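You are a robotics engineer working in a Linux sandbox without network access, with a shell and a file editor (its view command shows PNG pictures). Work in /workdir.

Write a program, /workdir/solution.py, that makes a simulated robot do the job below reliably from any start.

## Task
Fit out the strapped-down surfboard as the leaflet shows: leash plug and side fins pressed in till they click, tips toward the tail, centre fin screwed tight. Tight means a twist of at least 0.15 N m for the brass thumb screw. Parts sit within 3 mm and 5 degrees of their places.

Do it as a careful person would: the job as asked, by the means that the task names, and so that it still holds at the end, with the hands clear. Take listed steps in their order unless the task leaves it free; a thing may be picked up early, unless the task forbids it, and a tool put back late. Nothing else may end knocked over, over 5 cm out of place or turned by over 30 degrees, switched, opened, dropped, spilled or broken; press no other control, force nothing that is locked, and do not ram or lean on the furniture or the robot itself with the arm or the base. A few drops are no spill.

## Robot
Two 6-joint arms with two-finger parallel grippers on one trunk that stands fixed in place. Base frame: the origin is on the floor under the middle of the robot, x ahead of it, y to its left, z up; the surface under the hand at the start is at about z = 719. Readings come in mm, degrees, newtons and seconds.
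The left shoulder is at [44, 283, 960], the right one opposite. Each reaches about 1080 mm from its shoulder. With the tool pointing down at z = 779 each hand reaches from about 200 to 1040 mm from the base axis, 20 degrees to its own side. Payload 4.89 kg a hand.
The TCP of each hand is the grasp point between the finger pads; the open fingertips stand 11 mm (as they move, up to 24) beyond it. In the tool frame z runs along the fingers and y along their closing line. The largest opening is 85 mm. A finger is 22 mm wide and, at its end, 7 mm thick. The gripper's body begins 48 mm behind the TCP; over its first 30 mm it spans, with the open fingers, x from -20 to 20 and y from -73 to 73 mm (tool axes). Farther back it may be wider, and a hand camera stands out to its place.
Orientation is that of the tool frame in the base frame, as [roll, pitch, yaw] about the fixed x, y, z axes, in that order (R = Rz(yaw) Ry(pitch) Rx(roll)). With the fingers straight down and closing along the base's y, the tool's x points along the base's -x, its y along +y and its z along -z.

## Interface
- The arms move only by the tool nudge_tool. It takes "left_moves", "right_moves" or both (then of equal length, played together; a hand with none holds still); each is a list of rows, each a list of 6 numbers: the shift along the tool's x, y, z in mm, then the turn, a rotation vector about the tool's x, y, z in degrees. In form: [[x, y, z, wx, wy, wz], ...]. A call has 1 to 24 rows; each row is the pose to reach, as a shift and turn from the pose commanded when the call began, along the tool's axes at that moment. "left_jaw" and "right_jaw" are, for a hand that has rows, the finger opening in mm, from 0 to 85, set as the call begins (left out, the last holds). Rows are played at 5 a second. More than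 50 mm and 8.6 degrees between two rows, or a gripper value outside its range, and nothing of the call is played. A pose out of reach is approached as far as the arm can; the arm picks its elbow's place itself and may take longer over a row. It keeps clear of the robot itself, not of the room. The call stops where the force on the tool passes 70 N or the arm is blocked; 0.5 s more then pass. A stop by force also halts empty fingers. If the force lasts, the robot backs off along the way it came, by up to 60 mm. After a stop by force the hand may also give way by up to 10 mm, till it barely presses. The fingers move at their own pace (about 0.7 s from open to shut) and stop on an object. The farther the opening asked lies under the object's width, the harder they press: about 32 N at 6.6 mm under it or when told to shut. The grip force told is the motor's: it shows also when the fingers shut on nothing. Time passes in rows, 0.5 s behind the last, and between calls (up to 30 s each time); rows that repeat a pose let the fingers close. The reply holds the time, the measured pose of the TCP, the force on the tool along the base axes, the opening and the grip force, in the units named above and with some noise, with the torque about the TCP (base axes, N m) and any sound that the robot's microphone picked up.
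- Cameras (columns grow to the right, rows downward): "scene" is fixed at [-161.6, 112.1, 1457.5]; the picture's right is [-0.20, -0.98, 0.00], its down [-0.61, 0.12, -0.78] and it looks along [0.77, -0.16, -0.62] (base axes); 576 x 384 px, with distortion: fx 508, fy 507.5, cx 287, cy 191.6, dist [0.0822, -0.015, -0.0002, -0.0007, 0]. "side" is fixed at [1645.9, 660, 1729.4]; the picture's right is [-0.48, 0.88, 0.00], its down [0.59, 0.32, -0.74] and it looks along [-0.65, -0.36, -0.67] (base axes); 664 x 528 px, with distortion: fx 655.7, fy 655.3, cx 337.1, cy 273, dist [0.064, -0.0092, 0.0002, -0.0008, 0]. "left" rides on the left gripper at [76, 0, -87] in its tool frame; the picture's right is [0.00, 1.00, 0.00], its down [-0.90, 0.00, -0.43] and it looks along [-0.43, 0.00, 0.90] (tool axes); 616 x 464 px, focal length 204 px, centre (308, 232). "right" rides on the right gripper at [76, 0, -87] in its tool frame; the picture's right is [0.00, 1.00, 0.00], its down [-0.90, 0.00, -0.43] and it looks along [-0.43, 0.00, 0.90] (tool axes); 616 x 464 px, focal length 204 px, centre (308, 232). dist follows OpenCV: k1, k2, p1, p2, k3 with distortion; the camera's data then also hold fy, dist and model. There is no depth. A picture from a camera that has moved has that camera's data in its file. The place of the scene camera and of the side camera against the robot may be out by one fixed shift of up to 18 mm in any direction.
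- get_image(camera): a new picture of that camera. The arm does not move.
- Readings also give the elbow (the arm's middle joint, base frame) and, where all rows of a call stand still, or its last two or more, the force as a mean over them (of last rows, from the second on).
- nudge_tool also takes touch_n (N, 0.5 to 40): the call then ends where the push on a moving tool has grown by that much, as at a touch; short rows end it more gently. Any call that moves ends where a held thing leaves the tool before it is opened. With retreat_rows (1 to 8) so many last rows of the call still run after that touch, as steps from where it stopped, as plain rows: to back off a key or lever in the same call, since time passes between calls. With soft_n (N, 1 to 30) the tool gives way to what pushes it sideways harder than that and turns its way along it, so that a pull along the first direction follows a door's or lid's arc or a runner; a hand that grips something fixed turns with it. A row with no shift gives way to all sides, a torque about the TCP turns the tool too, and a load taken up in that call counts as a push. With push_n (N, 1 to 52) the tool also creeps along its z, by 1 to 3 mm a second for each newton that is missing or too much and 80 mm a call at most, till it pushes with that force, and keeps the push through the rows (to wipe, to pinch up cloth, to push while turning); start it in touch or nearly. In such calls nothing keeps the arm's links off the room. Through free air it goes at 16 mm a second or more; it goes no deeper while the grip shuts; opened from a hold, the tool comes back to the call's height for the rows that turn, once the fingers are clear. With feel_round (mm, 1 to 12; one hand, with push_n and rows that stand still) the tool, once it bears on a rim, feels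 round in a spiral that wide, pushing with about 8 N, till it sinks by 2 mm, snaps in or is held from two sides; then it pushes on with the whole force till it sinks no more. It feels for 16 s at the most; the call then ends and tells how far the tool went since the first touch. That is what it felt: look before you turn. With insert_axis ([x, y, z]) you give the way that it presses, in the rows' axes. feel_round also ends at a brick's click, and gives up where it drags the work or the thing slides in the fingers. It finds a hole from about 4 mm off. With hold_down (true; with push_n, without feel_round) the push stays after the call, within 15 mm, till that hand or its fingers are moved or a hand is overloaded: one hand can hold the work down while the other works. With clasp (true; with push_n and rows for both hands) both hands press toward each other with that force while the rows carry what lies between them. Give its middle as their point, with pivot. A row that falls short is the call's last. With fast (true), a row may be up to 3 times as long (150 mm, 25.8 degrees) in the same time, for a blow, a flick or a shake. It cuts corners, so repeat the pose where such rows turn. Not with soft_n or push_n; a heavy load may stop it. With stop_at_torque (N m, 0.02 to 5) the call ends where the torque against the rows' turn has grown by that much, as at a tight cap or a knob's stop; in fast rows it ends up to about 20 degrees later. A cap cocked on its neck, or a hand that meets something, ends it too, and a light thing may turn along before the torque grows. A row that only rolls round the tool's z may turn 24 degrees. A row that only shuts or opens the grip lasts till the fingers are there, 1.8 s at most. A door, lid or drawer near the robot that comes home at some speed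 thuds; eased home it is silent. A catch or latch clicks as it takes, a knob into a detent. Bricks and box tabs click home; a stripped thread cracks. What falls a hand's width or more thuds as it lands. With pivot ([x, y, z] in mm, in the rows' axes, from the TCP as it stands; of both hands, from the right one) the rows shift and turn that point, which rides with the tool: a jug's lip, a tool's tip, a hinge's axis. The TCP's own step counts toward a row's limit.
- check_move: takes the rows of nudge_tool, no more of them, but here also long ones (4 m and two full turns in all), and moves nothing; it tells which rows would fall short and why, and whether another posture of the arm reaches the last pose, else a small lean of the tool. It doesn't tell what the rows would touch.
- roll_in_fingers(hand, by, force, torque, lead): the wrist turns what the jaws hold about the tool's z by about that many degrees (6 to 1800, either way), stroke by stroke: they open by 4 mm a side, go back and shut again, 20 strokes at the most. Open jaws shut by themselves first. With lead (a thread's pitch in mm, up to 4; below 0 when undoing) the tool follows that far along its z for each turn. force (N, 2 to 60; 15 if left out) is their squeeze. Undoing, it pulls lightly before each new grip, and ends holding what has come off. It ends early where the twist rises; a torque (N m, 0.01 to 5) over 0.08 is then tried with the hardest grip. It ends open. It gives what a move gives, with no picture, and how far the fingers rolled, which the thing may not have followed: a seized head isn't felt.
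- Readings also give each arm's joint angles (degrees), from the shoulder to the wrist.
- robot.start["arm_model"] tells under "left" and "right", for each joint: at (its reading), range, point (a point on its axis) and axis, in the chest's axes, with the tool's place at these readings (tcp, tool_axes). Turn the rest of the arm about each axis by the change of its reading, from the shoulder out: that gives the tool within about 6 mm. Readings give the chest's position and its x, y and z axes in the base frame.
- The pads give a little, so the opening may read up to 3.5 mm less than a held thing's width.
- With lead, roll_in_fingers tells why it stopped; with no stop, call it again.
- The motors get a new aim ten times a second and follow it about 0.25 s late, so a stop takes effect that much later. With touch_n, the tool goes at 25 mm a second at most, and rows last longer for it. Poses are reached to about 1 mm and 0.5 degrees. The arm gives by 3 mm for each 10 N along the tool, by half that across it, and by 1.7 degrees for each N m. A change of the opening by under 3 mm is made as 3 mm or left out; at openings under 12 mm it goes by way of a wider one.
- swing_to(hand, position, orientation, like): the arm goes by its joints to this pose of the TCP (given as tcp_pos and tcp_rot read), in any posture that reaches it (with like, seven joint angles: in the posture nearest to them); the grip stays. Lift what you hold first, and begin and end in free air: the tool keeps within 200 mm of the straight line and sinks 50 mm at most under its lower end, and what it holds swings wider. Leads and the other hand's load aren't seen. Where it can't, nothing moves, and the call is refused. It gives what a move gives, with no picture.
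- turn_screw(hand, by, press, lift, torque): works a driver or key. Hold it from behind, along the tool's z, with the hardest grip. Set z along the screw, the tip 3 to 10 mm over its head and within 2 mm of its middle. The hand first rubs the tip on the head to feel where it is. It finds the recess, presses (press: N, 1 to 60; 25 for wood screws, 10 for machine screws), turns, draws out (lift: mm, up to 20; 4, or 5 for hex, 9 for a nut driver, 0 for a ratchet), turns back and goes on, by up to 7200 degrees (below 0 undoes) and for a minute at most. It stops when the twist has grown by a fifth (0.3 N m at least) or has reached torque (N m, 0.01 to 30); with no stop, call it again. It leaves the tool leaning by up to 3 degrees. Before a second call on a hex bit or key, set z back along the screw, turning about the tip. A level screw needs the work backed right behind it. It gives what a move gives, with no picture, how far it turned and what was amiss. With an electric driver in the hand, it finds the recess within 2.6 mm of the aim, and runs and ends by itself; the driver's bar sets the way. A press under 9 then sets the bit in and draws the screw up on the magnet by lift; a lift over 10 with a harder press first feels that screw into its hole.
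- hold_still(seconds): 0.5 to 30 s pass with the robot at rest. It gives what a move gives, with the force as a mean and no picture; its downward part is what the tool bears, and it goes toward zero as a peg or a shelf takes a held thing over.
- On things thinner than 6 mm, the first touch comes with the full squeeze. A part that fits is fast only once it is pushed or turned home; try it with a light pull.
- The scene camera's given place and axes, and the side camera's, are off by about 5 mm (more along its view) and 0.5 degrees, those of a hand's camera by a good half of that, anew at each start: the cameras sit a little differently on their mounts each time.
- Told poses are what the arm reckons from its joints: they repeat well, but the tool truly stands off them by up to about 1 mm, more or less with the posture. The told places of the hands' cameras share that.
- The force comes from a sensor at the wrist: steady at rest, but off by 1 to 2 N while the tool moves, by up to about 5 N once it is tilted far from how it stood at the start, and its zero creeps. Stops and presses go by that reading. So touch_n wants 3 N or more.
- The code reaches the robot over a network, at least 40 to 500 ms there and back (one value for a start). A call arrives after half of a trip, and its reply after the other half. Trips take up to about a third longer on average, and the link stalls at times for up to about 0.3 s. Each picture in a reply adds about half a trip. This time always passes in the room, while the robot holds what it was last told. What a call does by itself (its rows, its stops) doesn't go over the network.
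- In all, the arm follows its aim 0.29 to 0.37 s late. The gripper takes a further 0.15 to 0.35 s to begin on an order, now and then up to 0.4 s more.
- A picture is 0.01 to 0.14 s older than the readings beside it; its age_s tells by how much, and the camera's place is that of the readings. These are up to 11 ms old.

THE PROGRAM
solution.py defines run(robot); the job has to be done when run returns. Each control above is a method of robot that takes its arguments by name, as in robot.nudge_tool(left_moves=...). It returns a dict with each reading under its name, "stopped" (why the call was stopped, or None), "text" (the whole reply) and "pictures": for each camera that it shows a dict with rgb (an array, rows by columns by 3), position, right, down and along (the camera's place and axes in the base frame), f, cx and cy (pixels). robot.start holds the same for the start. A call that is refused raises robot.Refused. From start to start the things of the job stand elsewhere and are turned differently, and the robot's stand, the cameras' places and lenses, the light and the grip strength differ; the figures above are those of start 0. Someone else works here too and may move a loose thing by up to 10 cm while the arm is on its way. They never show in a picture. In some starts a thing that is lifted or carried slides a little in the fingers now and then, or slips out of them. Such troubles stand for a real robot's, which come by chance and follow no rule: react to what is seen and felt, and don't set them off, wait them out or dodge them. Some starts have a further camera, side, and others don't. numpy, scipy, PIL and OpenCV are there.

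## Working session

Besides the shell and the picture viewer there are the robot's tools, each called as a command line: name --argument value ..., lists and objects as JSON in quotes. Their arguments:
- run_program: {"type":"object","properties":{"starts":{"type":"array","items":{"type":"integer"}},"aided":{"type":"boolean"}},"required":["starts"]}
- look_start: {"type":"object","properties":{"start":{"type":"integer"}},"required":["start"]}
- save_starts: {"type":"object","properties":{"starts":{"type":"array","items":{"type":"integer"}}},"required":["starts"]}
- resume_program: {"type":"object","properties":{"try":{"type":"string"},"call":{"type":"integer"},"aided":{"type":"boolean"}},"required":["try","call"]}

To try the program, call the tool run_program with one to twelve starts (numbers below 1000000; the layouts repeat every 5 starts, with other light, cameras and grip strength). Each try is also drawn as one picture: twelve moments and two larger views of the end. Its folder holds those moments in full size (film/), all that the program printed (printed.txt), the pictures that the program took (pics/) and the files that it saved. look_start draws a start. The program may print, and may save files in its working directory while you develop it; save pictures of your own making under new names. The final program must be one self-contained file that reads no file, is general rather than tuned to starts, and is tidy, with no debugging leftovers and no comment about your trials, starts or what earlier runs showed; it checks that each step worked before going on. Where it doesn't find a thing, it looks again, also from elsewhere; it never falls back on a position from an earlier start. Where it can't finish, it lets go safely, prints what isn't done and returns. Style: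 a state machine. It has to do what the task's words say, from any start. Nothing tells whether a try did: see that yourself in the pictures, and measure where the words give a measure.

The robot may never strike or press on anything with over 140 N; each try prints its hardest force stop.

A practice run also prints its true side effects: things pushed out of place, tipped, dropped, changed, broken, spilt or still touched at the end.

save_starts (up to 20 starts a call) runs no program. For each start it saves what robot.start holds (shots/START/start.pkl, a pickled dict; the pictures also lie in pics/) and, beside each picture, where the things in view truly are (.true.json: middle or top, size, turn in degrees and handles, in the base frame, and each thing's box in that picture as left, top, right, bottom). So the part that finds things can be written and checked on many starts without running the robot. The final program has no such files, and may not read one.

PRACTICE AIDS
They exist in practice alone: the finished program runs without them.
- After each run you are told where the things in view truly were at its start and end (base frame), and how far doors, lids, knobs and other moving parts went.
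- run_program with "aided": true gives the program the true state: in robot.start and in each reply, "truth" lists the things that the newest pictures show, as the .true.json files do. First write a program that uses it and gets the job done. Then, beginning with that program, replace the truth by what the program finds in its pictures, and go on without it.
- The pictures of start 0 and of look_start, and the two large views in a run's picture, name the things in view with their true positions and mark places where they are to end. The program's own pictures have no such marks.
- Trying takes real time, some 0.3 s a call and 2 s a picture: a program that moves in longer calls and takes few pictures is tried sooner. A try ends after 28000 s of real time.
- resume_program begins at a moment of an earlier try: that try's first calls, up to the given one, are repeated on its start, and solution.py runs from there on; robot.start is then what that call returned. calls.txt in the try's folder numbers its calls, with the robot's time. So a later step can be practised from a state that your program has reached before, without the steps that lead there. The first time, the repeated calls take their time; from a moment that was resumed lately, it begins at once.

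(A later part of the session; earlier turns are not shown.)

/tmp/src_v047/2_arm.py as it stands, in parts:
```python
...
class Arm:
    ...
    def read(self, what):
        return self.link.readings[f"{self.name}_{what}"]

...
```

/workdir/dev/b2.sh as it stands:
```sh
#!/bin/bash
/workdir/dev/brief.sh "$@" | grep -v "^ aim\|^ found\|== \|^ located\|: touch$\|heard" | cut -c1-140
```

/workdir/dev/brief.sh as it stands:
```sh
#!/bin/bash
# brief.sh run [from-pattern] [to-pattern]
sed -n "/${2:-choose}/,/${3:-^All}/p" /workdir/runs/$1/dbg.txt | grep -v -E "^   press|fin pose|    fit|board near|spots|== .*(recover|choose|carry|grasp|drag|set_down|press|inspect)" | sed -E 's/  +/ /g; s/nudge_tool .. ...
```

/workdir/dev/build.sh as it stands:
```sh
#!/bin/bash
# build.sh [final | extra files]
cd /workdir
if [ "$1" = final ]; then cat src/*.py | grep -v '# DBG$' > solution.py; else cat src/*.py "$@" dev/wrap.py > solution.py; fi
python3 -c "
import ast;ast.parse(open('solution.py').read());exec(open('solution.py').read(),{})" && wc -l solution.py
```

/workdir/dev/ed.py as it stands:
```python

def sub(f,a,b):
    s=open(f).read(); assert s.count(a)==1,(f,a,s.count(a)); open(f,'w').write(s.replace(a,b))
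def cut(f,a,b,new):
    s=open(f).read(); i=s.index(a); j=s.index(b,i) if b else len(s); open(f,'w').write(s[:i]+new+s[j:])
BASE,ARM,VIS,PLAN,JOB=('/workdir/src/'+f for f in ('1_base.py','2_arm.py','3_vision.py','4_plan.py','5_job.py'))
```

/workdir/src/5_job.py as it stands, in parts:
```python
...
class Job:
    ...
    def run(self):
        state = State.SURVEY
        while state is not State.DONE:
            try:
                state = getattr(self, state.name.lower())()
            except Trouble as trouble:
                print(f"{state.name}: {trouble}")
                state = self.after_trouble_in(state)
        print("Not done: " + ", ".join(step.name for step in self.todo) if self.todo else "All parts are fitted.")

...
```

```bash
cd /workdir; dev/b2.sh 047_start63 | grep -v "sits\|deep\|proud\|roll\|hole\|expect" | sed 's/ E\[.*\] y/ y/' | head -60; echo; dev/b2.sh 047_start62 | grep -v "sits\|deep\|proud\|roll\|hole\|expect" | sed 's/ E\[.*\] y/ y/' | head -44
```

```text
leash plug right cost 211 g0 lean 0 0 to [0 0 14.] final
 shut 24 32 [-0.05 -0.07 0.42] [0.59 -0.24 0.23 0.2 0 0.2 ]
centre fin right cost 210 g0 lean 0 0 to [-113 0 1.] final
 shut 6.5 32 [0.09 0.13 0.59] [0.19 -0.37 0.4 -0.1 -0 0.02]
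 #82  row 5 (right hand): the held thing left the tool
CARRY: the part slipped out of the right hand
Found teal 0.89 211 [379 -98 -10.] y-104 t27 f738 
centre fin right cost 1103 g500E lean 35 30 to [-312 -151 4.] 
 shut 68 32 [0.19 0.09 0.24] [-0.12 -0.17 0.14 0.02 0.17 -0.2 ]
 #109  row 7 (right hand): the held thing left the tool
GRASP: the part slipped out of the right hand
Found teal 0.91 159 [342 -86 -29.] y-75 t55 f744 
centre fin right cost 917 g320 lean 42 25 to [-312 -151 4.] 
 shut 6.8 33 [0.02 0.03 0.24] [0.49 0.04 -0 0.06 -0.03 0.23]
 #138  row 7 (right hand): the held thing left the tool
GRASP: the part slipped out of the right hand
Found teal 0.86 221 [349 -88 -33.] y-68 t56 f741 
centre fin right cost 920 g320 lean 41 25 to [-312 -151 4.] 
 shut 6.8 32 [-0.7 0.14 2.62] [0.06 -0.04 -0.44 0.14 0.03 0.09]
Found teal 0.89 320 [-313 -207 4.] y-116 t90 f817 
centre fin right cost 235 g25 lean 90 25 to [-113 0 1.] final
 shut 5.0 31 [-0.4 -0.24 0.05] [-0.17 0.15 -0.3 0.1 -0.05 0 ]
thumb screw right cost 217 g0 lean 0 0 to [-201 0 23.] final
 shut 23 32 [-0.27 -0.01 0.51] [0.35 0.49 0.53 -0.3 -0.1 -0.1 ]
far front fin right cost 712 g0 lean 0 0 to [-300 -135 1.] 
 shut 5.0 31 [-0.09 0.2 0.51] [-0.2 0.32 0.25 0.1 -0 -0.31]
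CARRY: the part slipped out of the right hand
Found orange 0.96 167 [102 -61 -30.] y-103 t1.0 f722 
far front fin right cost 713 g0 lean 1 0 to [-300 -135 1.] 
 shut 5.0 30 [-0.5 -0.21 0.59] [0.17 -0.81 0.08 -0.09 0.05 -0.03]
far front fin left cost 426 g150E lean 53 53 to [-300 135 1.] final
 shut 62 32 [-0.3 -0.44 2.38] [-1.3 0.06 -1.27 -0.1 -0.06 -0.14]
 in hand [-0.37 0.07 -1.28 0.11 -0.33 -0.09] 0.88
near front fin right cost 211 g0 lean 0 0 to [-300 -135 1.] final
 shut 5.0 30 [-0.04 -0.04 0.54] [-0.17 -0.89 0.42 -0.1 -0.4 -0.05]
 #329  row 14 (right hand): the held thing left the tool
CARRY: the part slipped out of the right hand
Found orange 0.97 104 [-291 -136 47.] y-103 t0.5 f799 
near front fin left cost 209 g0 lean 0 0 to [-300 -135 1.] final
 shut 5.0 30 [-1.14 0.27 0.66] [-0.16 0.11 0.4 0.39 -0.06 -0.04]
far rear fin right cost 238 g25 lean 25 25 to [-150 110 1.] final
 shut 4.7 29 [-1.32 0.72 0.75] [0.15 -0.2 0.19 0.29 -0.1 -0.19]
near rear fin right cost 210 g0 lean 0 0 to [-150 -110 1.] final
 shut 5.0 31 [-1.75 0.45 1.02] [0.24 -0.11 -0.23 0.3 0.1 -0.26]
ENTER: the yellow touches too early
 shown [2.1 -0.02 -2.67 -0 -1.04 -0 ] 0.94 101 3 y-104 t0.9 f854 
All parts are fitted.

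leash plug right cost 211 g0 lean 0 0 to [-0 0 14.] final
 shut 23 32 [-0.01 0.03 0.13] [-0.19 -0.27 0.06 0.1 0.2 0.1 ]
centre fin right cost 210 g0 lean 0 0 to [-113 0 1.] final
 shut 6.4 32 [0.14 -0.68 0.28] [0.4 -0.12 0.03 -0.3 -0.1 0.15]
ENTER: the teal touches too early
 shown [3.75 -0.17 -24 0 -3.41 -0 ] 0.93 142 3 y-99 t3.4 f833 
thumb screw right cost 562 g90 lean 65 25 to [-287 -55 11.] 
 shut 23 33 [0.08 -0.06 0.46] [0.04 0.52 0.31 0.15 0.1 -0.21]
Found thumb screw 0.83 207 [-280 -57 12.] y-99 t90 f816 
thumb screw left cost 265 g60 lean 60 30 to [-201 0 23.] final
 shut 23 32 [-0.25 -0.22 0.14] [-0.47 0.06 -0.08 -0.15 -0.2 0.09]
far front fin right cost 722 g10 lean 10 10 to [-300 -135 1.] 
 shut 4.8 30 [-0.33 0.39 0.2 ] [-0.25 -0.41 -0.2 0.12 -0 -0.09]
far front fin left cost 426 g150E lean 53 53 to [-300 135 1.] final
 shut 63 32 [-0.2 0.11 2.63] [-1.24 -0.3 -1.42 -0.1 -0.13 -0.18]
 in hand [0.57 -1.4 -4.02 0.24 -4.49 0.07] 0.46
ENTER: the orange touches too early
 shown [1.68 -2.7 -6.41 1.76 -5.76 -0.5 ] 0.6 40 2 y-99 t6.1 f849 
 in hand [-0.33 -0.17 -0.47 0.21 -0.26 0.09] 0.61
 #252  row 5 (left hand): the held thing left the tool
ENTER: the part slipped out of the left hand
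Found orange 0.94 269 [-274 89 3.] y-57 t90 f819 
far front fin left cost 2008 g320D lean 25 25 to [-328 111 3.] 
 dragged 6 [0.21 -0.94 4.32] 70
Found orange 0.89 262 [-310 70 3.] y-88 t90 f819 
far front fin left cost 1475 g320D lean 25 25 to [-250 -150 3.] 
 dragged 17 [2 0.49 5.88] 70
Found orange 0.85 236 [-259 -151 3.] y-105 t90 f819 
far front fin right cost 1228 g300D lean 5 5 to [-268 -155 3.] 
 dragged 5 [1.06 -0.92 3.17] 70
Found orange 0.84 249 [-265 -200 3.] y-106 t90 f819 
far front fin right cost 732 g15 lean 90 15 to [-300 -135 1.] 
 shut 4.8 29 [-0.53 0.21 0.66] [-0.13 0.13 -0.29 0.1 -0.19 0.2 ]
far front fin left cost 464 g150E lean 53 53 to [-300 135 1.] final
 shut 63 31 [-0.23 -0.23 3 ] [-1.47 0.21 -1.07 -0.12 -0.27 -0.28]
 in hand [0.09 0.14 -1.48 0.21 -0.37 -0.17] 0.86
near front fin right cost 220 g10 lean 10 10 to [-300 -135 1.] final
 shut 4.8 30 [-0.24 0.56 -0.01] [0.11 0.05 0.49 0.16 0 0.21]
far rear fin right cost 253 g45 lean 45 45 to [-150 110 1.] final
 shut 4.3 29 [-1.02 -0.37 0.32] [-0.25 -0.58 -0.21 -0.05 0 -0.15]
near rear fin right cost 210 g0 lean 0 0 to [-150 -110 1.] final
 shut 5.2 30 [-1.63 0.4 0.89] [0.14 -0.4 0.14 0.3 -0.1 -0.19]
ENTER: the yellow touches too early
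 shown [-0.83 -0 -21 0 0.81 0 ] 0.91 106 3 y-98 t1.0 f837 
```

```bash
cd /workdir && grep -v '# DBG$' src/3_vision.py; sed -n 305,320p src/5_job.py | grep -v '# DBG$'
```

```text
# -------------------------------------------------------------------------------- vision

Fit = namedtuple("Fit", "pose share count")


class View:
    """A picture with its camera."""

    def __init__(self, picture, arm=None):
        self.rgb = cv2.GaussianBlur(np.asarray(picture["rgb"], np.float32), (0, 0), 0.7)
        turn = Rotation.from_matrix(np.c_[picture["right"], picture["down"], picture["along"]])
        self.told = pose(*picture["position"], *turn.as_rotvec(degrees=True))
        self.focal = np.array([picture["f"], picture.get("fy", picture["f"])])
        self.centre = np.array([picture["cx"], picture["cy"]]) - 0.5
        self.bulge = picture.get("dist", (0, 0))[:2]
        self.camera, self.gains = self.told, np.ones(3)
        self.hidden = np.zeros(self.rgb.shape[:2], np.uint8)
        self._likeness = {}
        if arm:
            self.camera, self.gains = pose(*-arm.bias) @ self.told @ arm.mount, arm.gains
            self.hide_hand(arm)

    def _stretch(self, flat):
        square = np.minimum(np.sum(flat ** 2, axis=-1, keepdims=True), 2)
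        return 1 + self.bulge[0] * square + self.bulge[1] * square ** 2

    def pixels(self, points):
        """Where points given in the camera's frame show."""
        flat = points[..., :2] / np.maximum(points[..., 2:], 1)
        return flat * self._stretch(flat) * self.focal + self.centre

    def project(self, points):
        return self.pixels(apply(inv(self.camera), points))

    def on_level(self, pixels, height):
        """Where the rays of these pixels meet a level plane."""
        flat = (pixels - self.centre) / self.focal
        flat = flat / self._stretch(flat / self._stretch(flat))
        rays = np.c_[flat, np.ones(len(flat))] @ self.camera[:3, :3].T
        eye = self.camera[:3, 3]
        return eye + rays * (height - eye[2]) / np.minimum(rays[:, 2:], -1e-3)

    def hide(self, points, margin):
        """Leaves what lies behind these points out of all searches."""
        hull = cv2.convexHull(np.clip(self.project(points), -5000, 5000).round().astype(np.int32))
        cv2.fillConvexPoly(self.hidden, hull, 1)
        cv2.polylines(self.hidden, [hull], True, 1, 2 * margin)

    def hide_hand(self, arm):
        for block in hand_blocks(arm.opening):
            self.hide(apply(arm.tool, block), 3 if arm.calibrated else 10)

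    def sample(self, pixels, image=None):
        """The values at a grid of pixels, and whether each is in plain sight."""
        grid = np.clip(pixels, -9, 9999).astype(np.float32)
        values = cv2.remap(self.rgb if image is None else image, grid, None, cv2.INTER_LINEAR,
                           borderMode=cv2.BORDER_REPLICATE)
        return values, cv2.remap(self.hidden, grid, None, cv2.INTER_NEAREST, borderValue=1) == 0

    def balance(self, board):
        """Finds the gains that make the board's paint white in this camera."""
        spots = [(x, y, 0) for x in range(-330, 0, 30) for y in (-65, -40, 40, 65)]
        values, in_sight = self.sample(self.project(apply(board, spots))[None])
        values = values[in_sight]
        values = values[(values.min(axis=1) > 0.6 * values.max(axis=1)) & (values.min(axis=1) > 70)]
        if len(values) >= 8:
            self.gains = np.median(values.mean(axis=1, keepdims=True) / values, axis=0)
        return self.gains

    def likeness(self, shape):
        """From 0 to 1: how much each pixel looks like the paint of this part."""
        if shape not in self._likeness:
            hue, saturation, _ = cv2.split(cv2.cvtColor(np.float32(self.rgb * self.gains), cv2.COLOR_RGB2HSV))
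            astray = wrap(hue - shape.paint.hue) / shape.paint.width
            vivid = np.interp(saturation - shape.paint.dull, (-0.12, 0.05, 0.25), (0, 0.35, 1))
            self._likeness[shape] = np.float32(np.exp(-0.5 * astray ** 2) * vivid)
        return self._likeness[shape]


def dark_to_light(inner, outer):
    """Judges the edge of a dark flange on the white board."""
    return (outer.min(axis=-1) > 1.25 * inner.min(axis=-1) + 10) & (inner.min(axis=-1) > 0.5 * inner.max(axis=-1))


def hollow(inner, outer):
    """Judges the edge of the dark well in the plug."""
    return inner[..., 0] < 0.8 * outer[..., 0]


def any_edge(inner, outer):
    return np.ones(inner.shape[:2])


def paint_ends(colour):
    """Judges edges that have this colour inside and another one outside."""
    def tint(rgb):
        return (rgb + 4) / np.sum(rgb + 4, axis=-1, keepdims=True)

    def judge(inner, outer):
        near, far = (norm(tint(side) - tint(colour), axis=-1) for side in (inner, outer))
        return np.exp(-(near / 0.16) ** 2) * np.clip(0.25 + (far - near) / 0.06, 0.02, 1)
    return judge


def find_edges(view, to_camera, outline, judge, reach):
    """Seeks each sample of an outline within `reach` pixels.

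    Returns the points found, their pixels and normals, and how many samples were in sight.
    """
    points = outline[:, 0]
    at, ahead, outside = (view.pixels(apply(to_camera, points + 0.2 * shift))
                          for shift in (0, outline[:, 1], outline[:, 2]))
    along = unit(ahead - at)
    normal = along[:, ::-1] * (1, -1)
    normal *= np.sign(np.sum(normal * (outside - at), axis=1, keepdims=True))
    steps = np.arange(-reach - 2.5, reach + 2.51, 0.5)
    grid = at[:, None] + steps[:, None] * normal[:, None]
    profile = np.mean([view.sample(grid + shift * along[:, None])[0] for shift in (-1, 0, 1)], axis=0)
    in_sight = view.sample(grid)[1]
    slope = profile[:, 6:-2] - profile[:, 2:-6]
    grey = slope.mean(axis=-1, keepdims=True)
    strength = norm(grey + 2 * (slope - grey), axis=-1)
    score = strength * judge(profile[:, :-8], profile[:, 8:]) * in_sight[:, :-8] * in_sight[:, 8:]
    score *= np.exp(-0.5 * (steps[4:-4] / reach) ** 2)
    peaks = (strength[:, 1:-1] >= strength[:, :-2]) & (strength[:, 1:-1] > strength[:, 2:])
    score = score[:, 1:-1] * peaks
    rows, best = np.arange(len(points)), score.argmax(axis=1)
    before, top, after = (strength[rows, best + i] for i in range(3))
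    shift = steps[5:-5][best] + 0.25 * (before - after) / np.minimum(before - 2 * top + after, -1e-6)
    found = score[rows, best] > 7
    pixels = at + shift[:, None] * normal
    return points[found], pixels[found], normal[found], int(in_sight[:, len(steps) // 2].sum())


def adjust(sightings, to_camera, spread, reaches):
    """Finds the numbers that lay outlines on the edges in the pictures.

    sightings: (view, outline, judge); to_camera(numbers, view) poses the outline; spread is how
    far from zero each number is expected.  Returns the numbers, and the share and the count of
    samples that then lie on an edge.
    """
    spread = np.r_[spread, 0.4]
    free = spread > 0
    scaled = np.zeros(free.sum())

    def numbers(values):
        full = np.zeros(len(spread))
        full[free] = values * spread[free]
        return full[:-1], full[-1]

    def misses(values):
        guess, bloom = numbers(values)
        poses = {view: to_camera(guess, view) for view in views}
        return np.concatenate([np.sum((view.pixels(apply(poses[view], points)) - pixels) * normal, axis=1) + bloom
                               for view, points, pixels, normal, _ in edges])

    def costs(values):
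        miss = misses(values) / softness
        return np.r_[np.sign(miss) * np.sqrt(np.log1p(miss ** 2)), values]

    views = {view for view, _, _ in sightings}
    for reach in reaches:
        softness = max(0.6, reach / 4)
        edges = [(view, *find_edges(view, to_camera(numbers(scaled)[0], view), outline, judge, reach))
                 for view, outline, judge in sightings]
        scaled = least_squares(costs, scaled, max_nfev=25).x
    count = int(np.sum(np.abs(misses(scaled)) < 0.6 * reaches[-1]))
    return numbers(scaled)[0], count / max(1, sum(edge[-1] for edge in edges)), count


def fit_pose(sightings, guess, spread, reaches, axes=None):
    """Refines the pose of a thing; spread is given along and about these axes, or else its own."""
    sightings = [sighting for sighting in sightings if len(sighting[1])]
    if not sightings:
        return Fit(guess, 0.0, 0)
    axes = guess if axes is None else axes
    within = inv(axes) @ guess
    change, share, count = adjust(
        sightings, lambda x, view: inv(view.camera) @ axes @ pose(*x) @ within, spread, reaches)
    return Fit(axes @ pose(*change) @ within, share, count)


def best_of(fits):
    """The fit with the most samples on an edge, less those that found none."""
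    return max(fits, key=lambda fit: fit.count * (2 - 1 / max(fit.share, 0.01)) - 1000 * (fit.share < 0.3))


def board_sightings(views):
    return [(view, BOARD_EDGES, dark_to_light) for view in views]


def fit_mount(views, guess):
    """How a hand's camera truly sits on its mount, and the level pose of the board that the views show."""
    found, share, count = adjust(
        board_sightings(views), lambda x, view: inv(view.told @ pose(*x[:6])) @ guess @ pose(*x[6:]),
        (3, 3, 4, 0.5, 0.5, 0.5, 8, 8, 8, 0.1, 0.1, 2), (14, 8, 4, 2, 2))
    return pose(*found[:6]), Fit(guess @ pose(*found[6:9], rz=found[11]), share, count)


def colour_of(view, shape, where):
    values, in_sight = view.sample(view.project(apply(where, shape.core))[None])
    return np.median(values[in_sight] if in_sight.any() else values[0], axis=0)


def face_in_sight(view, fin, where):
    in_sight = view.sample(view.project(apply(where, fin.core))[None])[1]
    return in_sight.mean() > 0.5 and abs(unit(apply(inv(where), view.camera[:3, 3]))[1]) > 0.45


def fit_part(views, shape, guess, spread, reaches, axes=None, floor=0.0):
    """Refines the pose of a part by what shows of it above the floor's height."""
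    sightings = []
    for view in views:
        eye = apply(inv(guess), view.camera[:3, 3])
        outline = shape.outline(eye)
        outline = outline[apply(guess, outline[:, 0])[:, 2] > floor]
        if isinstance(shape, Fin):
            sightings.append((view, outline, paint_ends(colour_of(view, shape, guess))))
        else:
            sightings.append((view, outline, any_edge))
            if unit(eye)[2] > 0.3:
                sightings.append((view, shape.ring, hollow if shape is PLUG else any_edge))
            elif unit(eye)[2] < -0.3 and shape is SCREW:
                sightings.append((view, ring_edges(-UP * shape.head, shape.radius - 0.7, 40), any_edge))
    return fit_pose(sightings, guess, spread, reaches, axes)


def fit_loose_fin(views, fin, guess, floor):
    """Refines the pose of a fin that stands, leans or lies on a floor of this height."""
    axes = pose(*apply(guess, fin.middle))
    fit = fit_part(views, fin, guess, (4, 4, 4, 4, 4, 4), (8, 4, 2.5), axes, (floor + 4) * (tilt(guess) < 60))
    flat, hovers = fin.flattened(fit.pose, floor), apply(fit.pose, fin.middle)[2] - floor
    lies_flat = abs(hovers) < 8 and gap(flat, fit.pose)[1] < (6 if hovers > 4 else 10)
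    return fit._replace(pose=flat) if lies_flat else fit


def fit_loose_round(views, shape, guess, floor, height_known=False):
    """Refines the pose of the plug or screw on a floor of this height; an upright plug gets the turn of its bar."""
    axes, rise = pose(*apply(guess, shape.middle)), 0.1 if height_known else 2
    lean, height = min(shape.rests, key=lambda rest: abs(rest[0] - tilt(guess)))
    if abs(lean - tilt(guess)) > 7:
        return fit_part(views, shape, guess, (3, 3, rise, 10, 10, 10), (9, 5, 3, 2), axes, floor - 1)
    guess = axes @ pose(0, 0, 0, *(lean - tilt(guess)) * unit(np.cross(UP, guess[:3, 2]))) @ inv(axes) @ guess
    fit = fit_part(views, shape, guess, (3, 3, rise, 0, 0, 15 * bool(lean % 180)), (6, 3, 2), axes, floor - 1)
    hovers = apply(fit.pose, shape.middle)[2] - floor - height
    where = raised(fit.pose, -hovers * (abs(hovers) < 2))
    return fit._replace(pose=where @ pose(rz=bar_turn(views, where) if shape is PLUG and lean == 0 else 0))


def paint_share(views, shape, where, spots):
    """How much these spots of a part at this pose would have its own colour in the pictures."""
    samples = [view.sample(view.project(apply(where, spots))[None], view.likeness(shape)) for view in views]
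    return sum(values[in_sight].sum() for values, in_sight in samples) / sum(1 + seen.sum() for _, seen in samples)


def board_near(view, board, place):
    """The board's pose as this picture shows it round a place on it, if enough flanges are in sight."""
    point = place[:3, 3] * (1, 1, 0)
    outline = BOARD_EDGES - [point, (0, 0, 0), (0, 0, 0)]
    outline = outline[norm(outline[:, 0], axis=1) < 130]
    fit = fit_pose([(view, outline, dark_to_light)], board @ pose(*point), (1.5, 1.5, 0.7, 0, 0, 0.3), (4, 2, 2))
    return fit.pose @ pose(*-point) if fit.share > 0.6 and fit.count > 25 else board


def find_board(view, height):
    """Matches dark patches on white with the pattern of the flanges; its scale gives the height."""
    white = cv2.morphologyEx(view.rgb.min(axis=2), cv2.MORPH_CLOSE, np.ones((41, 41), np.uint8))
    dark = (view.rgb.max(axis=2) < 0.65 * white) & (white > 60) & (view.hidden == 0)
    count, labels, stats, _ = cv2.connectedComponentsWithStats(dark.astype(np.uint8))
    patches = []
    for label in range(1, count):
        if 12 < stats[label, cv2.CC_STAT_AREA] < 8000:
            flat = view.on_level(np.argwhere(labels == label)[:, ::-1], height)[:, :2]
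            middle, size, _ = cv2.minAreaRect(flat.astype(np.float32))
            if 18 < max(size) < 260 and 12 < min(size) < 60:
                patches.append((complex(*middle), max(size)))
    if len(patches) < 3:
        return None
    middles, lengths = (np.array(column) for column in zip(*patches))
    pattern = FLANGES[:, 0] + 1j * FLANGES[:, 1]
    best, match = 2.3, None
    for i, j in itertools.permutations(range(len(patches)), 2):
        for a, b in itertools.combinations(range(len(pattern)), 2):
            turn = (middles[i] - middles[j]) / (pattern[a] - pattern[b])
            if 0.65 < abs(turn) < 1.5:
                expected = (pattern - pattern[a]) * turn + middles[i]
                miss = np.abs(expected[:, None] - middles) + 0.5 * np.abs(FLANGES[:, 2:3] * abs(turn) - lengths)
                score = np.maximum(0, 1 - miss.min(axis=1) / 20).sum()
                if score > best:
                    best, match = score, (expected[0], turn)
    if match is None:
        return None
    cup, turn = match
    eye = view.camera[:3, 3]
    guess = pose(*(eye + ((cup.real, cup.imag, height) - eye) / abs(turn)), rz=np.angle(turn, deg=True))
    fit = fit_pose(board_sightings([view]), guess, (10, 10, 10, 0, 0, 3), (5, 3, 2))
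    return fit if fit.share > 0.5 and fit.count > 120 else None


def level_grid(frame, half, pitch):
    ticks = np.arange(-half, half + 0.01, pitch)
    x, y = np.meshgrid(ticks, ticks)
    return apply(frame, np.dstack([x, y, np.zeros_like(x)]))


def find_rack(views, around, half, pitch, turns):
    """Seeks a teal fin between side fins of either colour, on a level grid round a pose.

    Returns the rack's pose, the fin in each slot and a score from 0 to 1.
    """
    grid = level_grid(around, half + 150, pitch)
    evidence = {}
    for fin in (TEAL, ORANGE, YELLOW):
        paint = [view.likeness(fin) for view in views]
        evidence[fin] = []
        for spot in fin.core:
            values, in_sight = np.swapaxes([view.sample(view.project(grid + UP * spot[2]), image)
                                            for view, image in zip(views, paint)], 0, 1)
            doubt = 0.3
            mean = (np.sum(np.sqrt(values) * in_sight, axis=0) / (in_sight.sum(axis=0) + doubt)) ** 2
            evidence[fin].append(mean.astype(np.float32))

    def blade(fin, y, turn):
        shifts = apply(pose(rz=turn), fin.core + (0, y, 0))[:, :2] / pitch
        return np.mean([cv2.warpAffine(layer, np.c_[np.eye(2), -shift], layer.shape)
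                        for layer, shift in zip(evidence[fin], shifts)], axis=0)

    orders = [order[:2] + (TEAL,) + order[2:] for order in set(itertools.permutations((ORANGE, YELLOW) * 2))]
    best = (None, None, 0.0)
    for turn in turns:
        scores = {(fin, y): np.log(blade(fin, y, turn) + 0.02)
                  for y in RACK_SLOTS for fin in ((ORANGE, YELLOW) if y else (TEAL,))}
        for order in orders:
            total = np.exp((sum(scores[key] for key in zip(order, RACK_SLOTS)) + scores[TEAL, 0]) / 6)
            cell = np.unravel_index(total.argmax(), total.shape)
            if total[cell] > best[2]:
                best = placed(around @ pose(rz=turn), grid[cell]), order, total[cell]
    return best


def fit_rack(views, guess, stock, spread, reaches):
    """Refines the rack's pose by its bolts and by the fins in it; stock maps a slot's y to its fin."""
    bolts = np.vstack([ring_edges(bolt, 4, 12) for bolt in RACK_BOLTS])
    sightings = [(view, bolts, any_edge) for view in views]
    for view, (y, fin) in itertools.product(views, stock.items()):
        outline = fin.outline(apply(inv(guess @ pose(y=y)), view.camera[:3, 3]))
        outline = outline[outline[:, 0, 2] > 0]
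        if fin is TEAL:
            outline = np.vstack([outline, TONGUE_EDGES])
        sightings.append((view, outline + [(0, y, 0), (0, 0, 0), (0, 0, 0)],
                          paint_ends(colour_of(view, fin, guess @ pose(y=y)))))
    return fit_pose(sightings, guess, spread, reaches)


def round_spots(views, shape, ground):
    """The points of a grid over which two views see a patch like this round part, the likeliest first."""
    middles = ground + 12 * UP
    scores = []
    for view in views:
        ray = unit(middles - view.camera[:3, 3])
        across = unit(np.cross(ray, view.camera[:3, 1]))
        paint, bounded, painted = view.likeness(shape), 0, 0
        for x, y, _ in ring_edges((0, 0, 0), 1, 12)[:, 0]:
            outward = x * across + y * np.cross(ray, across)
            inner, outer = (view.project(middles + radius * outward) for radius in (8.5, 17))
            (within, in_sight), (around, _) = view.sample(inner), view.sample(outer)
            bounded += np.minimum(5 * norm(within - around, axis=-1) / (norm(around, axis=-1) + 20), 1) * in_sight / 12
            painted += view.sample(inner, paint)[0] * (1 - 0.5 * view.sample(outer, paint)[0]) / 12
        scores.append(cv2.blur(bounded ** 3 * (0.1 + np.minimum(painted, 0.4)), (2, 2)))
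    total = np.sort(scores, axis=0)[-2:].prod(axis=0)
    peaks = (total == ndimage.maximum_filter(total, 7)) & (total > 0.002)
    return ground[peaks][np.argsort(-total[peaks])]


def bar_turn(views, plug):
    """The turn of the plug's bright bar against the pose given."""
    turns, across = np.arange(-110, 110, 1.0), np.arange(-4, 4.1, 0.25)
    spots = np.array([[(x, y, -3.0) for x in (-7, -6, -5, -4, 4, 5, 6, 7)] for y in across])
    points = np.array([apply(plug @ pose(rz=turn), spots) for turn in turns])
    values = sum(view.sample(view.project(points).reshape(len(turns), -1, 2))[0] for view in views)
    light = values[..., 1:].reshape(len(turns), len(across), -1).mean(axis=2)
    return wrap(turns[ndimage.gaussian_filter(light, (5, 3), mode="constant").max(axis=1).argmax()], 180)


def resting_poses(shape, point, rests):
    """The poses of a round part on this point of the ground, for each tilt and height given."""
    return [pose(*point + UP * height, rz=turn) @ pose(ry=-lean) @ pose(*-shape.middle)
            for lean, height in rests for turn in range(0, 360, 30 if lean % 180 else 360)]


def fin_poses(views, fin, ground, upright):
    """The likeliest poses of a fin that lies, leans or stands over a grid of points on the ground.

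    Many poses climb at random toward having the fin's colour inside their outline and not round it.
    """
    chance = np.random.default_rng(0)
    paints = [np.float32(np.where(view.hidden, 0.3, view.likeness(fin))) for view in views]
    spots = np.vstack([fin.corners, fin.inside]) - fin.middle

    def contrast(middles, turns):
        points = middles[:, None] + spots @ turns.inv().as_matrix()
        total = 0
        for view, paint in zip(views, paints):
            outline, inside = np.split(view.project(points), [len(fin.corners)], axis=1)
            outward = (np.roll(outline, -1, axis=1) - np.roll(outline, 1, axis=1))[..., ::-1] * (1, -1)
            outward *= np.sign(np.sum(outward * outline, axis=(1, 2), keepdims=True))
            for sign, pixels in ((1, inside), (-1, outline + 3 * unit(outward))):
                total += sign * cv2.remap(paint, np.float32(pixels), None, cv2.INTER_LINEAR).mean(axis=1)
        return total / len(views)

    points = np.vstack([ground[::2, ::2] + UP * height for height in (4, 35, 55)])
    votes = sum(np.prod(view.sample(view.project(points), paint), axis=0) for view, paint in zip(views, paints))
    weights = np.float64(votes).ravel() ** 6 + 1e-9
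    count = 8000
    middles = chance.choice(points.reshape(-1, 3), 3 * count, p=weights / weights.sum())
    turns = Rotation.concatenate([
        Rotation.from_rotvec(chance.normal(0, 0.1, (count, 3))) * Rotation.from_matrix(upright[:3, :3]),
        Rotation.from_euler("xz", np.c_[chance.choice((-90, 90), count), chance.uniform(0, 360, count)], degrees=True),
        Rotation.from_quat(chance.normal(size=(count, 4)))])
    kept = (np.argsort(-contrast(middles, turns).reshape(3, count))[:, :60] + count * np.c_[0:3]).ravel()
    for stride in np.geomspace(12, 0.8, 40):
        brood = np.repeat(kept, 10)
        steps = chance.normal(size=(len(brood), 6)) * stride * (np.arange(len(brood)) % 10 > 0)[:, None]
        middles = middles[brood] + 0.6 * steps[:, :3]
        turns = Rotation.from_rotvec(steps[:, 3:], degrees=True) * turns[brood]
        scores = contrast(middles, turns)
        kept = scores.reshape(-1, 10).argmax(axis=1) + np.arange(0, len(brood), 10)
    poses = []
    for i in kept[np.argsort(-scores[kept])]:
        found = pose(*middles[i], *turns[i].as_rotvec(degrees=True)) @ pose(*-fin.middle)
        if scores[i] > 0.2 and all(sum(gap(found, other)) > 30 for other in poses):
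            poses.append(found)
    return poses[:6]
                if fit.share < 0.55:
                    raise Trouble(f"the {part.shape.name} is no longer where it was")
                part.pose = fit.pose
        else:
            view = self.look_from(arm, part.pose @ ready, grip.opening)
            if part.slot is not None:
                stock = {other.slot: other.shape for other in bench.parts if other.slot is not None}
                fit = fit_rack([view], bench.rack, stock, (1, 1, 0.3, 0, 0, 0.2), (3, 2))
                part.pose = fit.pose @ pose(y=part.slot)
            elif tilt(part.pose) > 60 and face_in_sight(view, part.shape, part.pose):
                fit = fit_part([view], part.shape, part.pose, (2, 2, 0, 0, 0, 2), (5, 3, 2), pose(*part.pose[:3, 3]))
                if fit.share < 0.45:
                    raise Trouble(f"the {part.shape.name} is no longer where it was")
                part.pose = fit.pose
```

```bash
cd /workdir && python3 - <<'E'
exec(open('dev/ed.py').read())
sub(JOB,'''            except Trouble as trouble:
''','''            except (Trouble, ValueError, cv2.error) as trouble:    # a fit may also fail for want of data
''')
E
cat dev/wrap.py | head -50; dev/build.sh
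```

```text
# ======================= development wrapper (not part of the final program)
import pickle as _pk, traceback as _tb, re as _re
np.set_printoptions(precision=2, suppress=True, linewidth=200)
_run = run
class _Rec:
    def __init__(s, robot):
        s._r = robot; s.start = robot.start; s.Refused = robot.Refused; s.log = []; s.truth = robot.start.get('truth'); s.n = 0
        s._keep('start', {}, robot.start)
    def _keep(s, name, kw, r):
        d = dict(r)
        d['pictures'] = {k: {**p, 'rgb': cv2.imencode('.png', np.asarray(p['rgb']))[1].tobytes()} for k, p in r.get('pictures', {}).items()}
        s.log.append((name, kw, d, _STATE[0]))
    def __getattr__(s, name):
        def f(**kw):
            s.n += 1
            try:
                r = getattr(s._r, name)(**kw)
            except s.Refused as e:
                s.log.append((name, kw, str(e), _STATE[0])); raise
            s._keep(name, kw, r)
            if name == 'get_image' and r.get('truth'): s.truth = r['truth']
            x = [l for l in r['text'].split('\n') if _re.match('heard|stopped', l)]
            if x: print('      #%d' % s.n, name, [l[:150] for l in x])
            return r
        return f
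_STATE = ['']
REC = [None]
def truth_of(part, near=None):
    T = [t for t in (REC[0].truth or []) if part.shape.name in t['name']]
    if near is not None and T: T = [min(T, key=lambda t: norm(np.array(t['centre']) - apply(near, part.shape.hull).mean(0)))]
    return ' '.join('T%s y%d t%d f%d' % (np.array(t['centre'], int), t['yaw'], t['tilt'], t['foot_top_z'][0]) for t in T)
def expect(part, where):
    h = part.shape.hull
    return 'E%s y%.1f t%.1f f%.1f' % (apply(where, (h.max(0) + h.min(0)) / 2).round(1), heading(where[:3, 0]), tilt(where), apply(where, h)[:, 2].min())
import builtins as _b
_LINES = []
def print(*a):
    line = ' '.join(str(x) for x in a); _LINES.append(line)
    if _re.match(r'[A-Z]{3}|X|Not|The|Trace', line) and not _re.search('INJECT|injected', line) or _re.search('crack|force on the tool passed|blocked', line): _b.print(line[:1500 if 'Traceback' in line else 110])
def _wrap_state(name):
    f = getattr(Job, name)
    def g(self):
        _STATE[0] = name
        if name not in QUIET: print('== #%d t=%.0f %s' % (REC[0].n, self.link.readings['t'], name))
        return f(self)
    setattr(Job, name, g)
QUIET = ()
for _s in State:
2028 solution.py
```

run_program --starts '[68,69,70,71,72,73,74,75,76,77,78,82]'

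```text
start 68: the program ran to its end; ended at 1680 s after 650 calls; force stops 0; side effects: none; picture: runs/048_start68/film.png
truly, at the start (base frame, mm): teal centre fin middle [665.0, -516.0, 801.0], turned -104.0 degrees; orange side fin middle [608.0, -522.0, 790.0], turned -104.0 degrees; orange side fin middle [763.0, -560.0, 790.0], turned -104.0 degrees; yellow side fin middle [557.0, -507.0, 779.0], turned -104.0 degrees; yellow side fin middle [712.0, -545.0, 779.0], turned -104.0 degrees; brass thumb screw middle [586.0, -406.0, 743.0], turned -104.0 degrees; red leash plug middle [645.0, -427.0, 749.0], turned -110.0 degrees
truly, at the end (base frame, mm): teal centre fin middle [844.0, -77.0, 872.0], turned -104.0 degrees; orange side fin middle [1015.0, 52.0, 862.0], turned -104.0 degrees; orange side fin middle [753.0, 117.0, 862.0], turned -103.0 degrees; yellow side fin middle [955.0, -85.0, 851.0], turned -104.0 degrees; yellow side fin middle [742.0, -32.0, 851.0], turned -104.0 degrees; brass thumb screw middle [863.0, 0.0, 815.0], turned 49.0 degrees; red leash plug middle [815.0, -196.0, 806.0], turned -104.0 degrees
CARRY: the part slipped out of the right hand
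CARRY: the part slipped out of the right hand
ENTER: the orange side fin does not go in
ENTER: the orange side fin does not go in
ENTER: the orange side fin is not in the fingers
snaps 5 tight 1

start 69: the program ran to its end; ended at 768 s after 227 calls; force stops 0; side effects: none; picture: runs/048_start69/film.png
truly, at the start (base frame, mm): teal centre fin middle [462.0, -69.0, 797.0], turned -121.0 degrees; orange side fin middle [406.0, -59.0, 786.0], turned -121.0 degrees; orange side fin middle [543.0, -140.0, 786.0], turned -121.0 degrees; yellow side fin middle [362.0, -30.0, 775.0], turned -121.0 degrees; yellow side fin middle [498.0, -111.0, 775.0], turned -121.0 degrees; brass thumb screw middle [419.0, 59.0, 739.0], turned -121.0 degrees; red leash plug middle [456.0, 25.0, 745.0], turned -123.0 degrees; leaflet middle [903.0, -42.0, 851.0], turned -106.0 degrees
truly, at the end (base frame, mm): teal centre fin middle [760.0, 299.0, 868.0], turned -121.0 degrees; orange side fin middle [961.0, 373.0, 858.0], turned -121.0 degrees; orange side fin middle [729.0, 511.0, 858.0], turned -121.0 degrees; yellow side fin middle [864.0, 259.0, 847.0], turned -121.0 degrees; yellow side fin middle [675.0, 371.0, 847.0], turned -121.0 degrees; brass thumb screw middle [801.0, 367.0, 811.0], turned -104.0 degrees; red leash plug middle [698.0, 194.0, 802.0], turned -121.0 degrees; truck hanger middle [249.0, -749.0, 798.0], turned -121.0 degrees; leaflet middle [574.0, -884.0, 851.0], turned -121.0 degrees
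snaps 5 tight 1

start 70: the program ran to its end; ended at 808 s after 219 calls; force stops 0; side effects: none; picture: runs/048_start70/film.png
truly, at the start (base frame, mm): teal centre fin middle [439.0, -121.0, 798.0], turned -129.0 degrees; orange side fin middle [386.0, -103.0, 787.0], turned -129.0 degrees; orange side fin middle [510.0, -203.0, 787.0], turned -129.0 degrees; yellow side fin middle [346.0, -68.0, 776.0], turned -129.0 degrees; yellow side fin middle [470.0, -168.0, 776.0], turned -129.0 degrees; brass thumb screw middle [415.0, 11.0, 741.0], turned -129.0 degrees; red leash plug middle [465.0, -30.0, 746.0], turned -133.0 degrees; leaflet middle [791.0, -195.0, 852.0], turned -130.0 degrees
truly, at the end (base frame, mm): teal centre fin middle [787.0, 201.0, 869.0], turned -129.0 degrees; orange side fin middle [786.0, 415.0, 859.0], turned -129.0 degrees; orange side fin middle [997.0, 246.0, 859.0], turned -129.0 degrees; yellow side fin middle [885.0, 147.0, 848.0], turned -129.0 degrees; yellow side fin middle [713.0, 285.0, 848.0], turned -129.0 degrees; brass thumb screw middle [837.0, 262.0, 813.0], turned -113.0 degrees; red leash plug middle [711.0, 106.0, 803.0], turned -130.0 degrees; leaflet middle [435.0, -944.0, 852.0], turned -129.0 degrees
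snaps 5 tight 1

start 71: the program ran to its end; ended at 847 s after 251 calls; force stops 0; side effects: none; picture: runs/048_start71/film.png
truly, at the start (base frame, mm): teal centre fin middle [485.0, -61.0, 794.0], turned -122.0 degrees; orange side fin middle [429.0, -50.0, 783.0], turned -122.0 degrees; orange side fin middle [564.0, -134.0, 783.0], turned -122.0 degrees; yellow side fin middle [386.0, -20.0, 773.0], turned -122.0 degrees; yellow side fin middle [521.0, -104.0, 773.0], turned -122.0 degrees; brass thumb screw middle [444.0, 67.0, 737.0], turned -122.0 degrees; red leash plug middle [494.0, 32.0, 743.0], turned -117.0 degrees; leaflet middle [876.0, -130.0, 848.0], turned -108.0 degrees
truly, at the end (base frame, mm): teal centre fin middle [791.0, 300.0, 866.0], turned -122.0 degrees; orange side fin middle [994.0, 370.0, 855.0], turned -122.0 degrees; orange side fin middle [765.0, 513.0, 855.0], turned -122.0 degrees; yellow side fin middle [894.0, 258.0, 845.0], turned -122.0 degrees; yellow side fin middle [708.0, 374.0, 845.0], turned -122.0 degrees; brass thumb screw middle [833.0, 367.0, 809.0], turned -114.0 degrees; red leash plug middle [727.0, 196.0, 800.0], turned -122.0 degrees; truck hanger middle [258.0, -737.0, 795.0], turned -122.0 degrees; leaflet middle [580.0, -878.0, 848.0], turned -122.0 degrees
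snaps 5 tight 1

start 72: the program ran to its end; ended at 858 s after 260 calls; force stops 0; side effects: none; picture: runs/048_start72/film.png
truly, at the start (base frame, mm): teal centre fin middle [708.0, -456.0, 804.0], turned -99.0 degrees; orange side fin middle [653.0, -467.0, 793.0], turned -99.0 degrees; orange side fin middle [810.0, -492.0, 793.0], turned -99.0 degrees; yellow side fin middle [601.0, -457.0, 782.0], turned -99.0 degrees; yellow side fin middle [758.0, -481.0, 782.0], turned -99.0 degrees; brass thumb screw middle [621.0, -354.0, 746.0], turned -99.0 degrees; red leash plug middle [678.0, -368.0, 752.0], turned -101.0 degrees
truly, at the end (base frame, mm): teal centre fin middle [848.0, -3.0, 875.0], turned -99.0 degrees; orange side fin middle [1008.0, 140.0, 865.0], turned -99.0 degrees; orange side fin middle [741.0, 182.0, 865.0], turned -99.0 degrees; yellow side fin middle [960.0, -2.0, 854.0], turned -99.0 degrees; yellow side fin middle [743.0, 32.0, 854.0], turned -99.0 degrees; brass thumb screw middle [861.0, 75.0, 818.0], turned -61.0 degrees; red leash plug middle [830.0, -124.0, 809.0], turned -99.0 degrees
snaps 5 tight 1

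start 73: the program ran to its end; ended at 843 s after 281 calls; force stops 0; side effects: none; picture: runs/048_start73/film.png
truly, at the start (base frame, mm): teal centre fin middle [665.0, -516.0, 801.0], turned -104.0 degrees; orange side fin middle [608.0, -522.0, 790.0], turned -104.0 degrees; orange side fin middle [763.0, -560.0, 790.0], turned -104.0 degrees; yellow side fin middle [557.0, -507.0, 779.0], turned -104.0 degrees; yellow side fin middle [712.0, -545.0, 779.0], turned -104.0 degrees; brass thumb screw middle [586.0, -406.0, 743.0], turned -104.0 degrees; red leash plug middle [645.0, -427.0, 749.0], turned -110.0 degrees
truly, at the end (base frame, mm): teal centre fin middle [844.0, -77.0, 872.0], turned -104.0 degrees; orange side fin middle [1015.0, 52.0, 862.0], turned -104.0 degrees; orange side fin middle [753.0, 117.0, 862.0], turned -104.0 degrees; yellow side fin middle [955.0, -85.0, 851.0], turned -104.0 degrees; yellow side fin middle [742.0, -32.0, 851.0], turned -104.0 degrees; brass thumb screw middle [863.0, 0.0, 815.0], turned -60.0 degrees; red leash plug middle [815.0, -196.0, 806.0], turned -104.0 degrees
CARRY: the part slipped out of the right hand
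snaps 5 tight 1

start 74: the program ran to its end; ended at 871 s after 287 calls; force stops 1, the hardest at 70 N; side effects: none; picture: runs/048_start74/film.png
truly, at the start (base frame, mm): teal centre fin middle [462.0, -69.0, 797.0], turned -121.0 degrees; orange side fin middle [406.0, -59.0, 786.0], turned -121.0 degrees; orange side fin middle [543.0, -140.0, 786.0], turned -121.0 degrees; yellow side fin middle [362.0, -30.0, 775.0], turned -121.0 degrees; yellow side fin middle [498.0, -111.0, 775.0], turned -121.0 degrees; brass thumb screw middle [419.0, 59.0, 739.0], turned -121.0 degrees; red leash plug middle [456.0, 25.0, 745.0], turned -123.0 degrees
truly, at the end (base frame, mm): teal centre fin middle [760.0, 298.0, 868.0], turned -121.0 degrees; orange side fin middle [962.0, 373.0, 858.0], turned -121.0 degrees; orange side fin middle [729.0, 511.0, 858.0], turned -121.0 degrees; yellow side fin middle [865.0, 259.0, 847.0], turned -121.0 degrees; yellow side fin middle [675.0, 371.0, 847.0], turned -121.0 degrees; brass thumb screw middle [801.0, 367.0, 811.0], turned -37.0 degrees; red leash plug middle [698.0, 194.0, 802.0], turned -121.0 degrees; truck hanger middle [249.0, -749.0, 798.0], turned -121.0 degrees; leaflet middle [574.0, -884.0, 851.0], turned -121.0 degrees
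      #72 nudge_tool ['heard: snap', 'stopped in row 4 (right hand): the force on the tool passed its limit at
snaps 5 tight 1

start 75: the program ran to its end; ended at 1057 s after 339 calls; force stops 0; side effects: none; picture: runs/048_start75/film.png
truly, at the start (base frame, mm): teal centre fin middle [439.0, -121.0, 798.0], turned -129.0 degrees; orange side fin middle [386.0, -103.0, 787.0], turned -129.0 degrees; orange side fin middle [510.0, -203.0, 787.0], turned -129.0 degrees; yellow side fin middle [346.0, -68.0, 776.0], turned -129.0 degrees; yellow side fin middle [470.0, -168.0, 776.0], turned -129.0 degrees; brass thumb screw middle [415.0, 11.0, 741.0], turned -129.0 degrees; red leash plug middle [465.0, -30.0, 746.0], turned -133.0 degrees; leaflet middle [791.0, -195.0, 852.0], turned -130.0 degrees
truly, at the end (base frame, mm): teal centre fin middle [787.0, 200.0, 869.0], turned -129.0 degrees; orange side fin middle [786.0, 415.0, 859.0], turned -129.0 degrees; orange side fin middle [997.0, 246.0, 859.0], turned -129.0 degrees; yellow side fin middle [885.0, 147.0, 848.0], turned -129.0 degrees; yellow side fin middle [713.0, 285.0, 848.0], turned -129.0 degrees; brass thumb screw middle [837.0, 262.0, 813.0], turned -86.0 degrees; red leash plug middle [710.0, 106.0, 803.0], turned 51.0 degrees
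CARRY: the part slipped out of the right hand
snaps 5 tight 1

start 76: the program ran to its end; ended at 778 s after 218 calls; force stops 0; side effects: none; picture: runs/048_start76/film.png
truly, at the start (base frame, mm): teal centre fin middle [485.0, -61.0, 794.0], turned -122.0 degrees; orange side fin middle [429.0, -50.0, 783.0], turned -122.0 degrees; orange side fin middle [564.0, -134.0, 783.0], turned -122.0 degrees; yellow side fin middle [386.0, -20.0, 773.0], turned -122.0 degrees; yellow side fin middle [521.0, -104.0, 773.0], turned -122.0 degrees; brass thumb screw middle [444.0, 67.0, 737.0], turned -122.0 degrees; red leash plug middle [494.0, 32.0, 743.0], turned -117.0 degrees; leaflet middle [876.0, -130.0, 848.0], turned -108.0 degrees
truly, at the end (base frame, mm): teal centre fin middle [790.0, 299.0, 866.0], turned -122.0 degrees; orange side fin middle [994.0, 370.0, 855.0], turned -122.0 degrees; orange side fin middle [765.0, 513.0, 855.0], turned -122.0 degrees; yellow side fin middle [894.0, 258.0, 845.0], turned -122.0 degrees; yellow side fin middle [708.0, 374.0, 845.0], turned -122.0 degrees; brass thumb screw middle [833.0, 367.0, 809.0], turned -116.0 degrees; red leash plug middle [727.0, 196.0, 800.0], turned 58.0 degrees; truck hanger middle [258.0, -737.0, 795.0], turned -122.0 degrees; leaflet middle [580.0, -878.0, 848.0], turned -122.0 degrees
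snaps 5 tight 1

start 77: the program ran to its end; ended at 1290 s after 510 calls; force stops 0; side effects: none; picture: runs/048_start77/film.png
truly, at the start (base frame, mm): teal centre fin middle [708.0, -456.0, 804.0], turned -99.0 degrees; orange side fin middle [653.0, -467.0, 793.0], turned -99.0 degrees; orange side fin middle [810.0, -492.0, 793.0], turned -99.0 degrees; yellow side fin middle [601.0, -457.0, 782.0], turned -99.0 degrees; yellow side fin middle [758.0, -481.0, 782.0], turned -99.0 degrees; brass thumb screw middle [621.0, -354.0, 746.0], turned -99.0 degrees; red leash plug middle [678.0, -368.0, 752.0], turned -101.0 degrees
truly, at the end (base frame, mm): teal centre fin middle [848.0, -3.0, 875.0], turned -99.0 degrees; orange side fin middle [1007.0, 140.0, 865.0], turned -99.0 degrees; orange side fin middle [741.0, 182.0, 865.0], turned -99.0 degrees; yellow side fin middle [960.0, -2.0, 854.0], turned -99.0 degrees; yellow side fin middle [743.0, 32.0, 854.0], turned -99.0 degrees; brass thumb screw middle [861.0, 75.0, 818.0], turned -64.0 degrees; red leash plug middle [830.0, -124.0, 809.0], turned -99.0 degrees
CARRY: the orange side fin is not in the fingers
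CARRY: the left arm stopped: stopped in row 2 (left hand): the force on the tool changed by as much as was ask
ENTER: the orange side fin does not go in
ENTER: the orange side fin is not in the fingers
snaps 5 tight 1

start 78: the program ran to its end; ended at 944 s after 333 calls; force stops 0; side effects: none; picture: runs/048_start78/film.png
truly, at the start (base frame, mm): teal centre fin middle [665.0, -516.0, 801.0], turned -104.0 degrees; orange side fin middle [608.0, -522.0, 790.0], turned -104.0 degrees; orange side fin middle [763.0, -560.0, 790.0], turned -104.0 degrees; yellow side fin middle [557.0, -507.0, 779.0], turned -104.0 degrees; yellow side fin middle [712.0, -545.0, 779.0], turned -104.0 degrees; brass thumb screw middle [586.0, -406.0, 743.0], turned -104.0 degrees; red leash plug middle [645.0, -427.0, 749.0], turned -110.0 degrees
truly, at the end (base frame, mm): teal centre fin middle [844.0, -78.0, 872.0], turned -104.0 degrees; orange side fin middle [1015.0, 52.0, 862.0], turned -104.0 degrees; orange side fin middle [753.0, 117.0, 862.0], turned -104.0 degrees; yellow side fin middle [955.0, -85.0, 851.0], turned -104.0 degrees; yellow side fin middle [742.0, -32.0, 851.0], turned -104.0 degrees; brass thumb screw middle [863.0, 0.0, 815.0], turned 49.0 degrees; red leash plug middle [815.0, -196.0, 806.0], turned -103.0 degrees
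snaps 5 tight 1

start 82: the program ran to its end; ended at 954 s after 290 calls; force stops 0; side effects: none; picture: runs/048_start82/film.png
truly, at the start (base frame, mm): teal centre fin middle [708.0, -456.0, 804.0], turned -99.0 degrees; orange side fin middle [653.0, -467.0, 793.0], turned -99.0 degrees; orange side fin middle [810.0, -492.0, 793.0], turned -99.0 degrees; yellow side fin middle [601.0, -457.0, 782.0], turned -99.0 degrees; yellow side fin middle [758.0, -481.0, 782.0], turned -99.0 degrees; brass thumb screw middle [621.0, -354.0, 746.0], turned -99.0 degrees; red leash plug middle [678.0, -368.0, 752.0], turned -101.0 degrees
truly, at the end (base frame, mm): teal centre fin middle [848.0, -4.0, 875.0], turned -99.0 degrees; orange side fin middle [1007.0, 140.0, 865.0], turned -99.0 degrees; orange side fin middle [741.0, 182.0, 865.0], turned -99.0 degrees; yellow side fin middle [960.0, -2.0, 854.0], turned -99.0 degrees; yellow side fin middle [743.0, 32.0, 854.0], turned -99.0 degrees; brass thumb screw middle [861.0, 75.0, 818.0], turned 50.0 degrees; red leash plug middle [830.0, -124.0, 809.0], turned -99.0 degrees
CARRY: the part slipped out of the left hand
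snaps 5 tight 1
```

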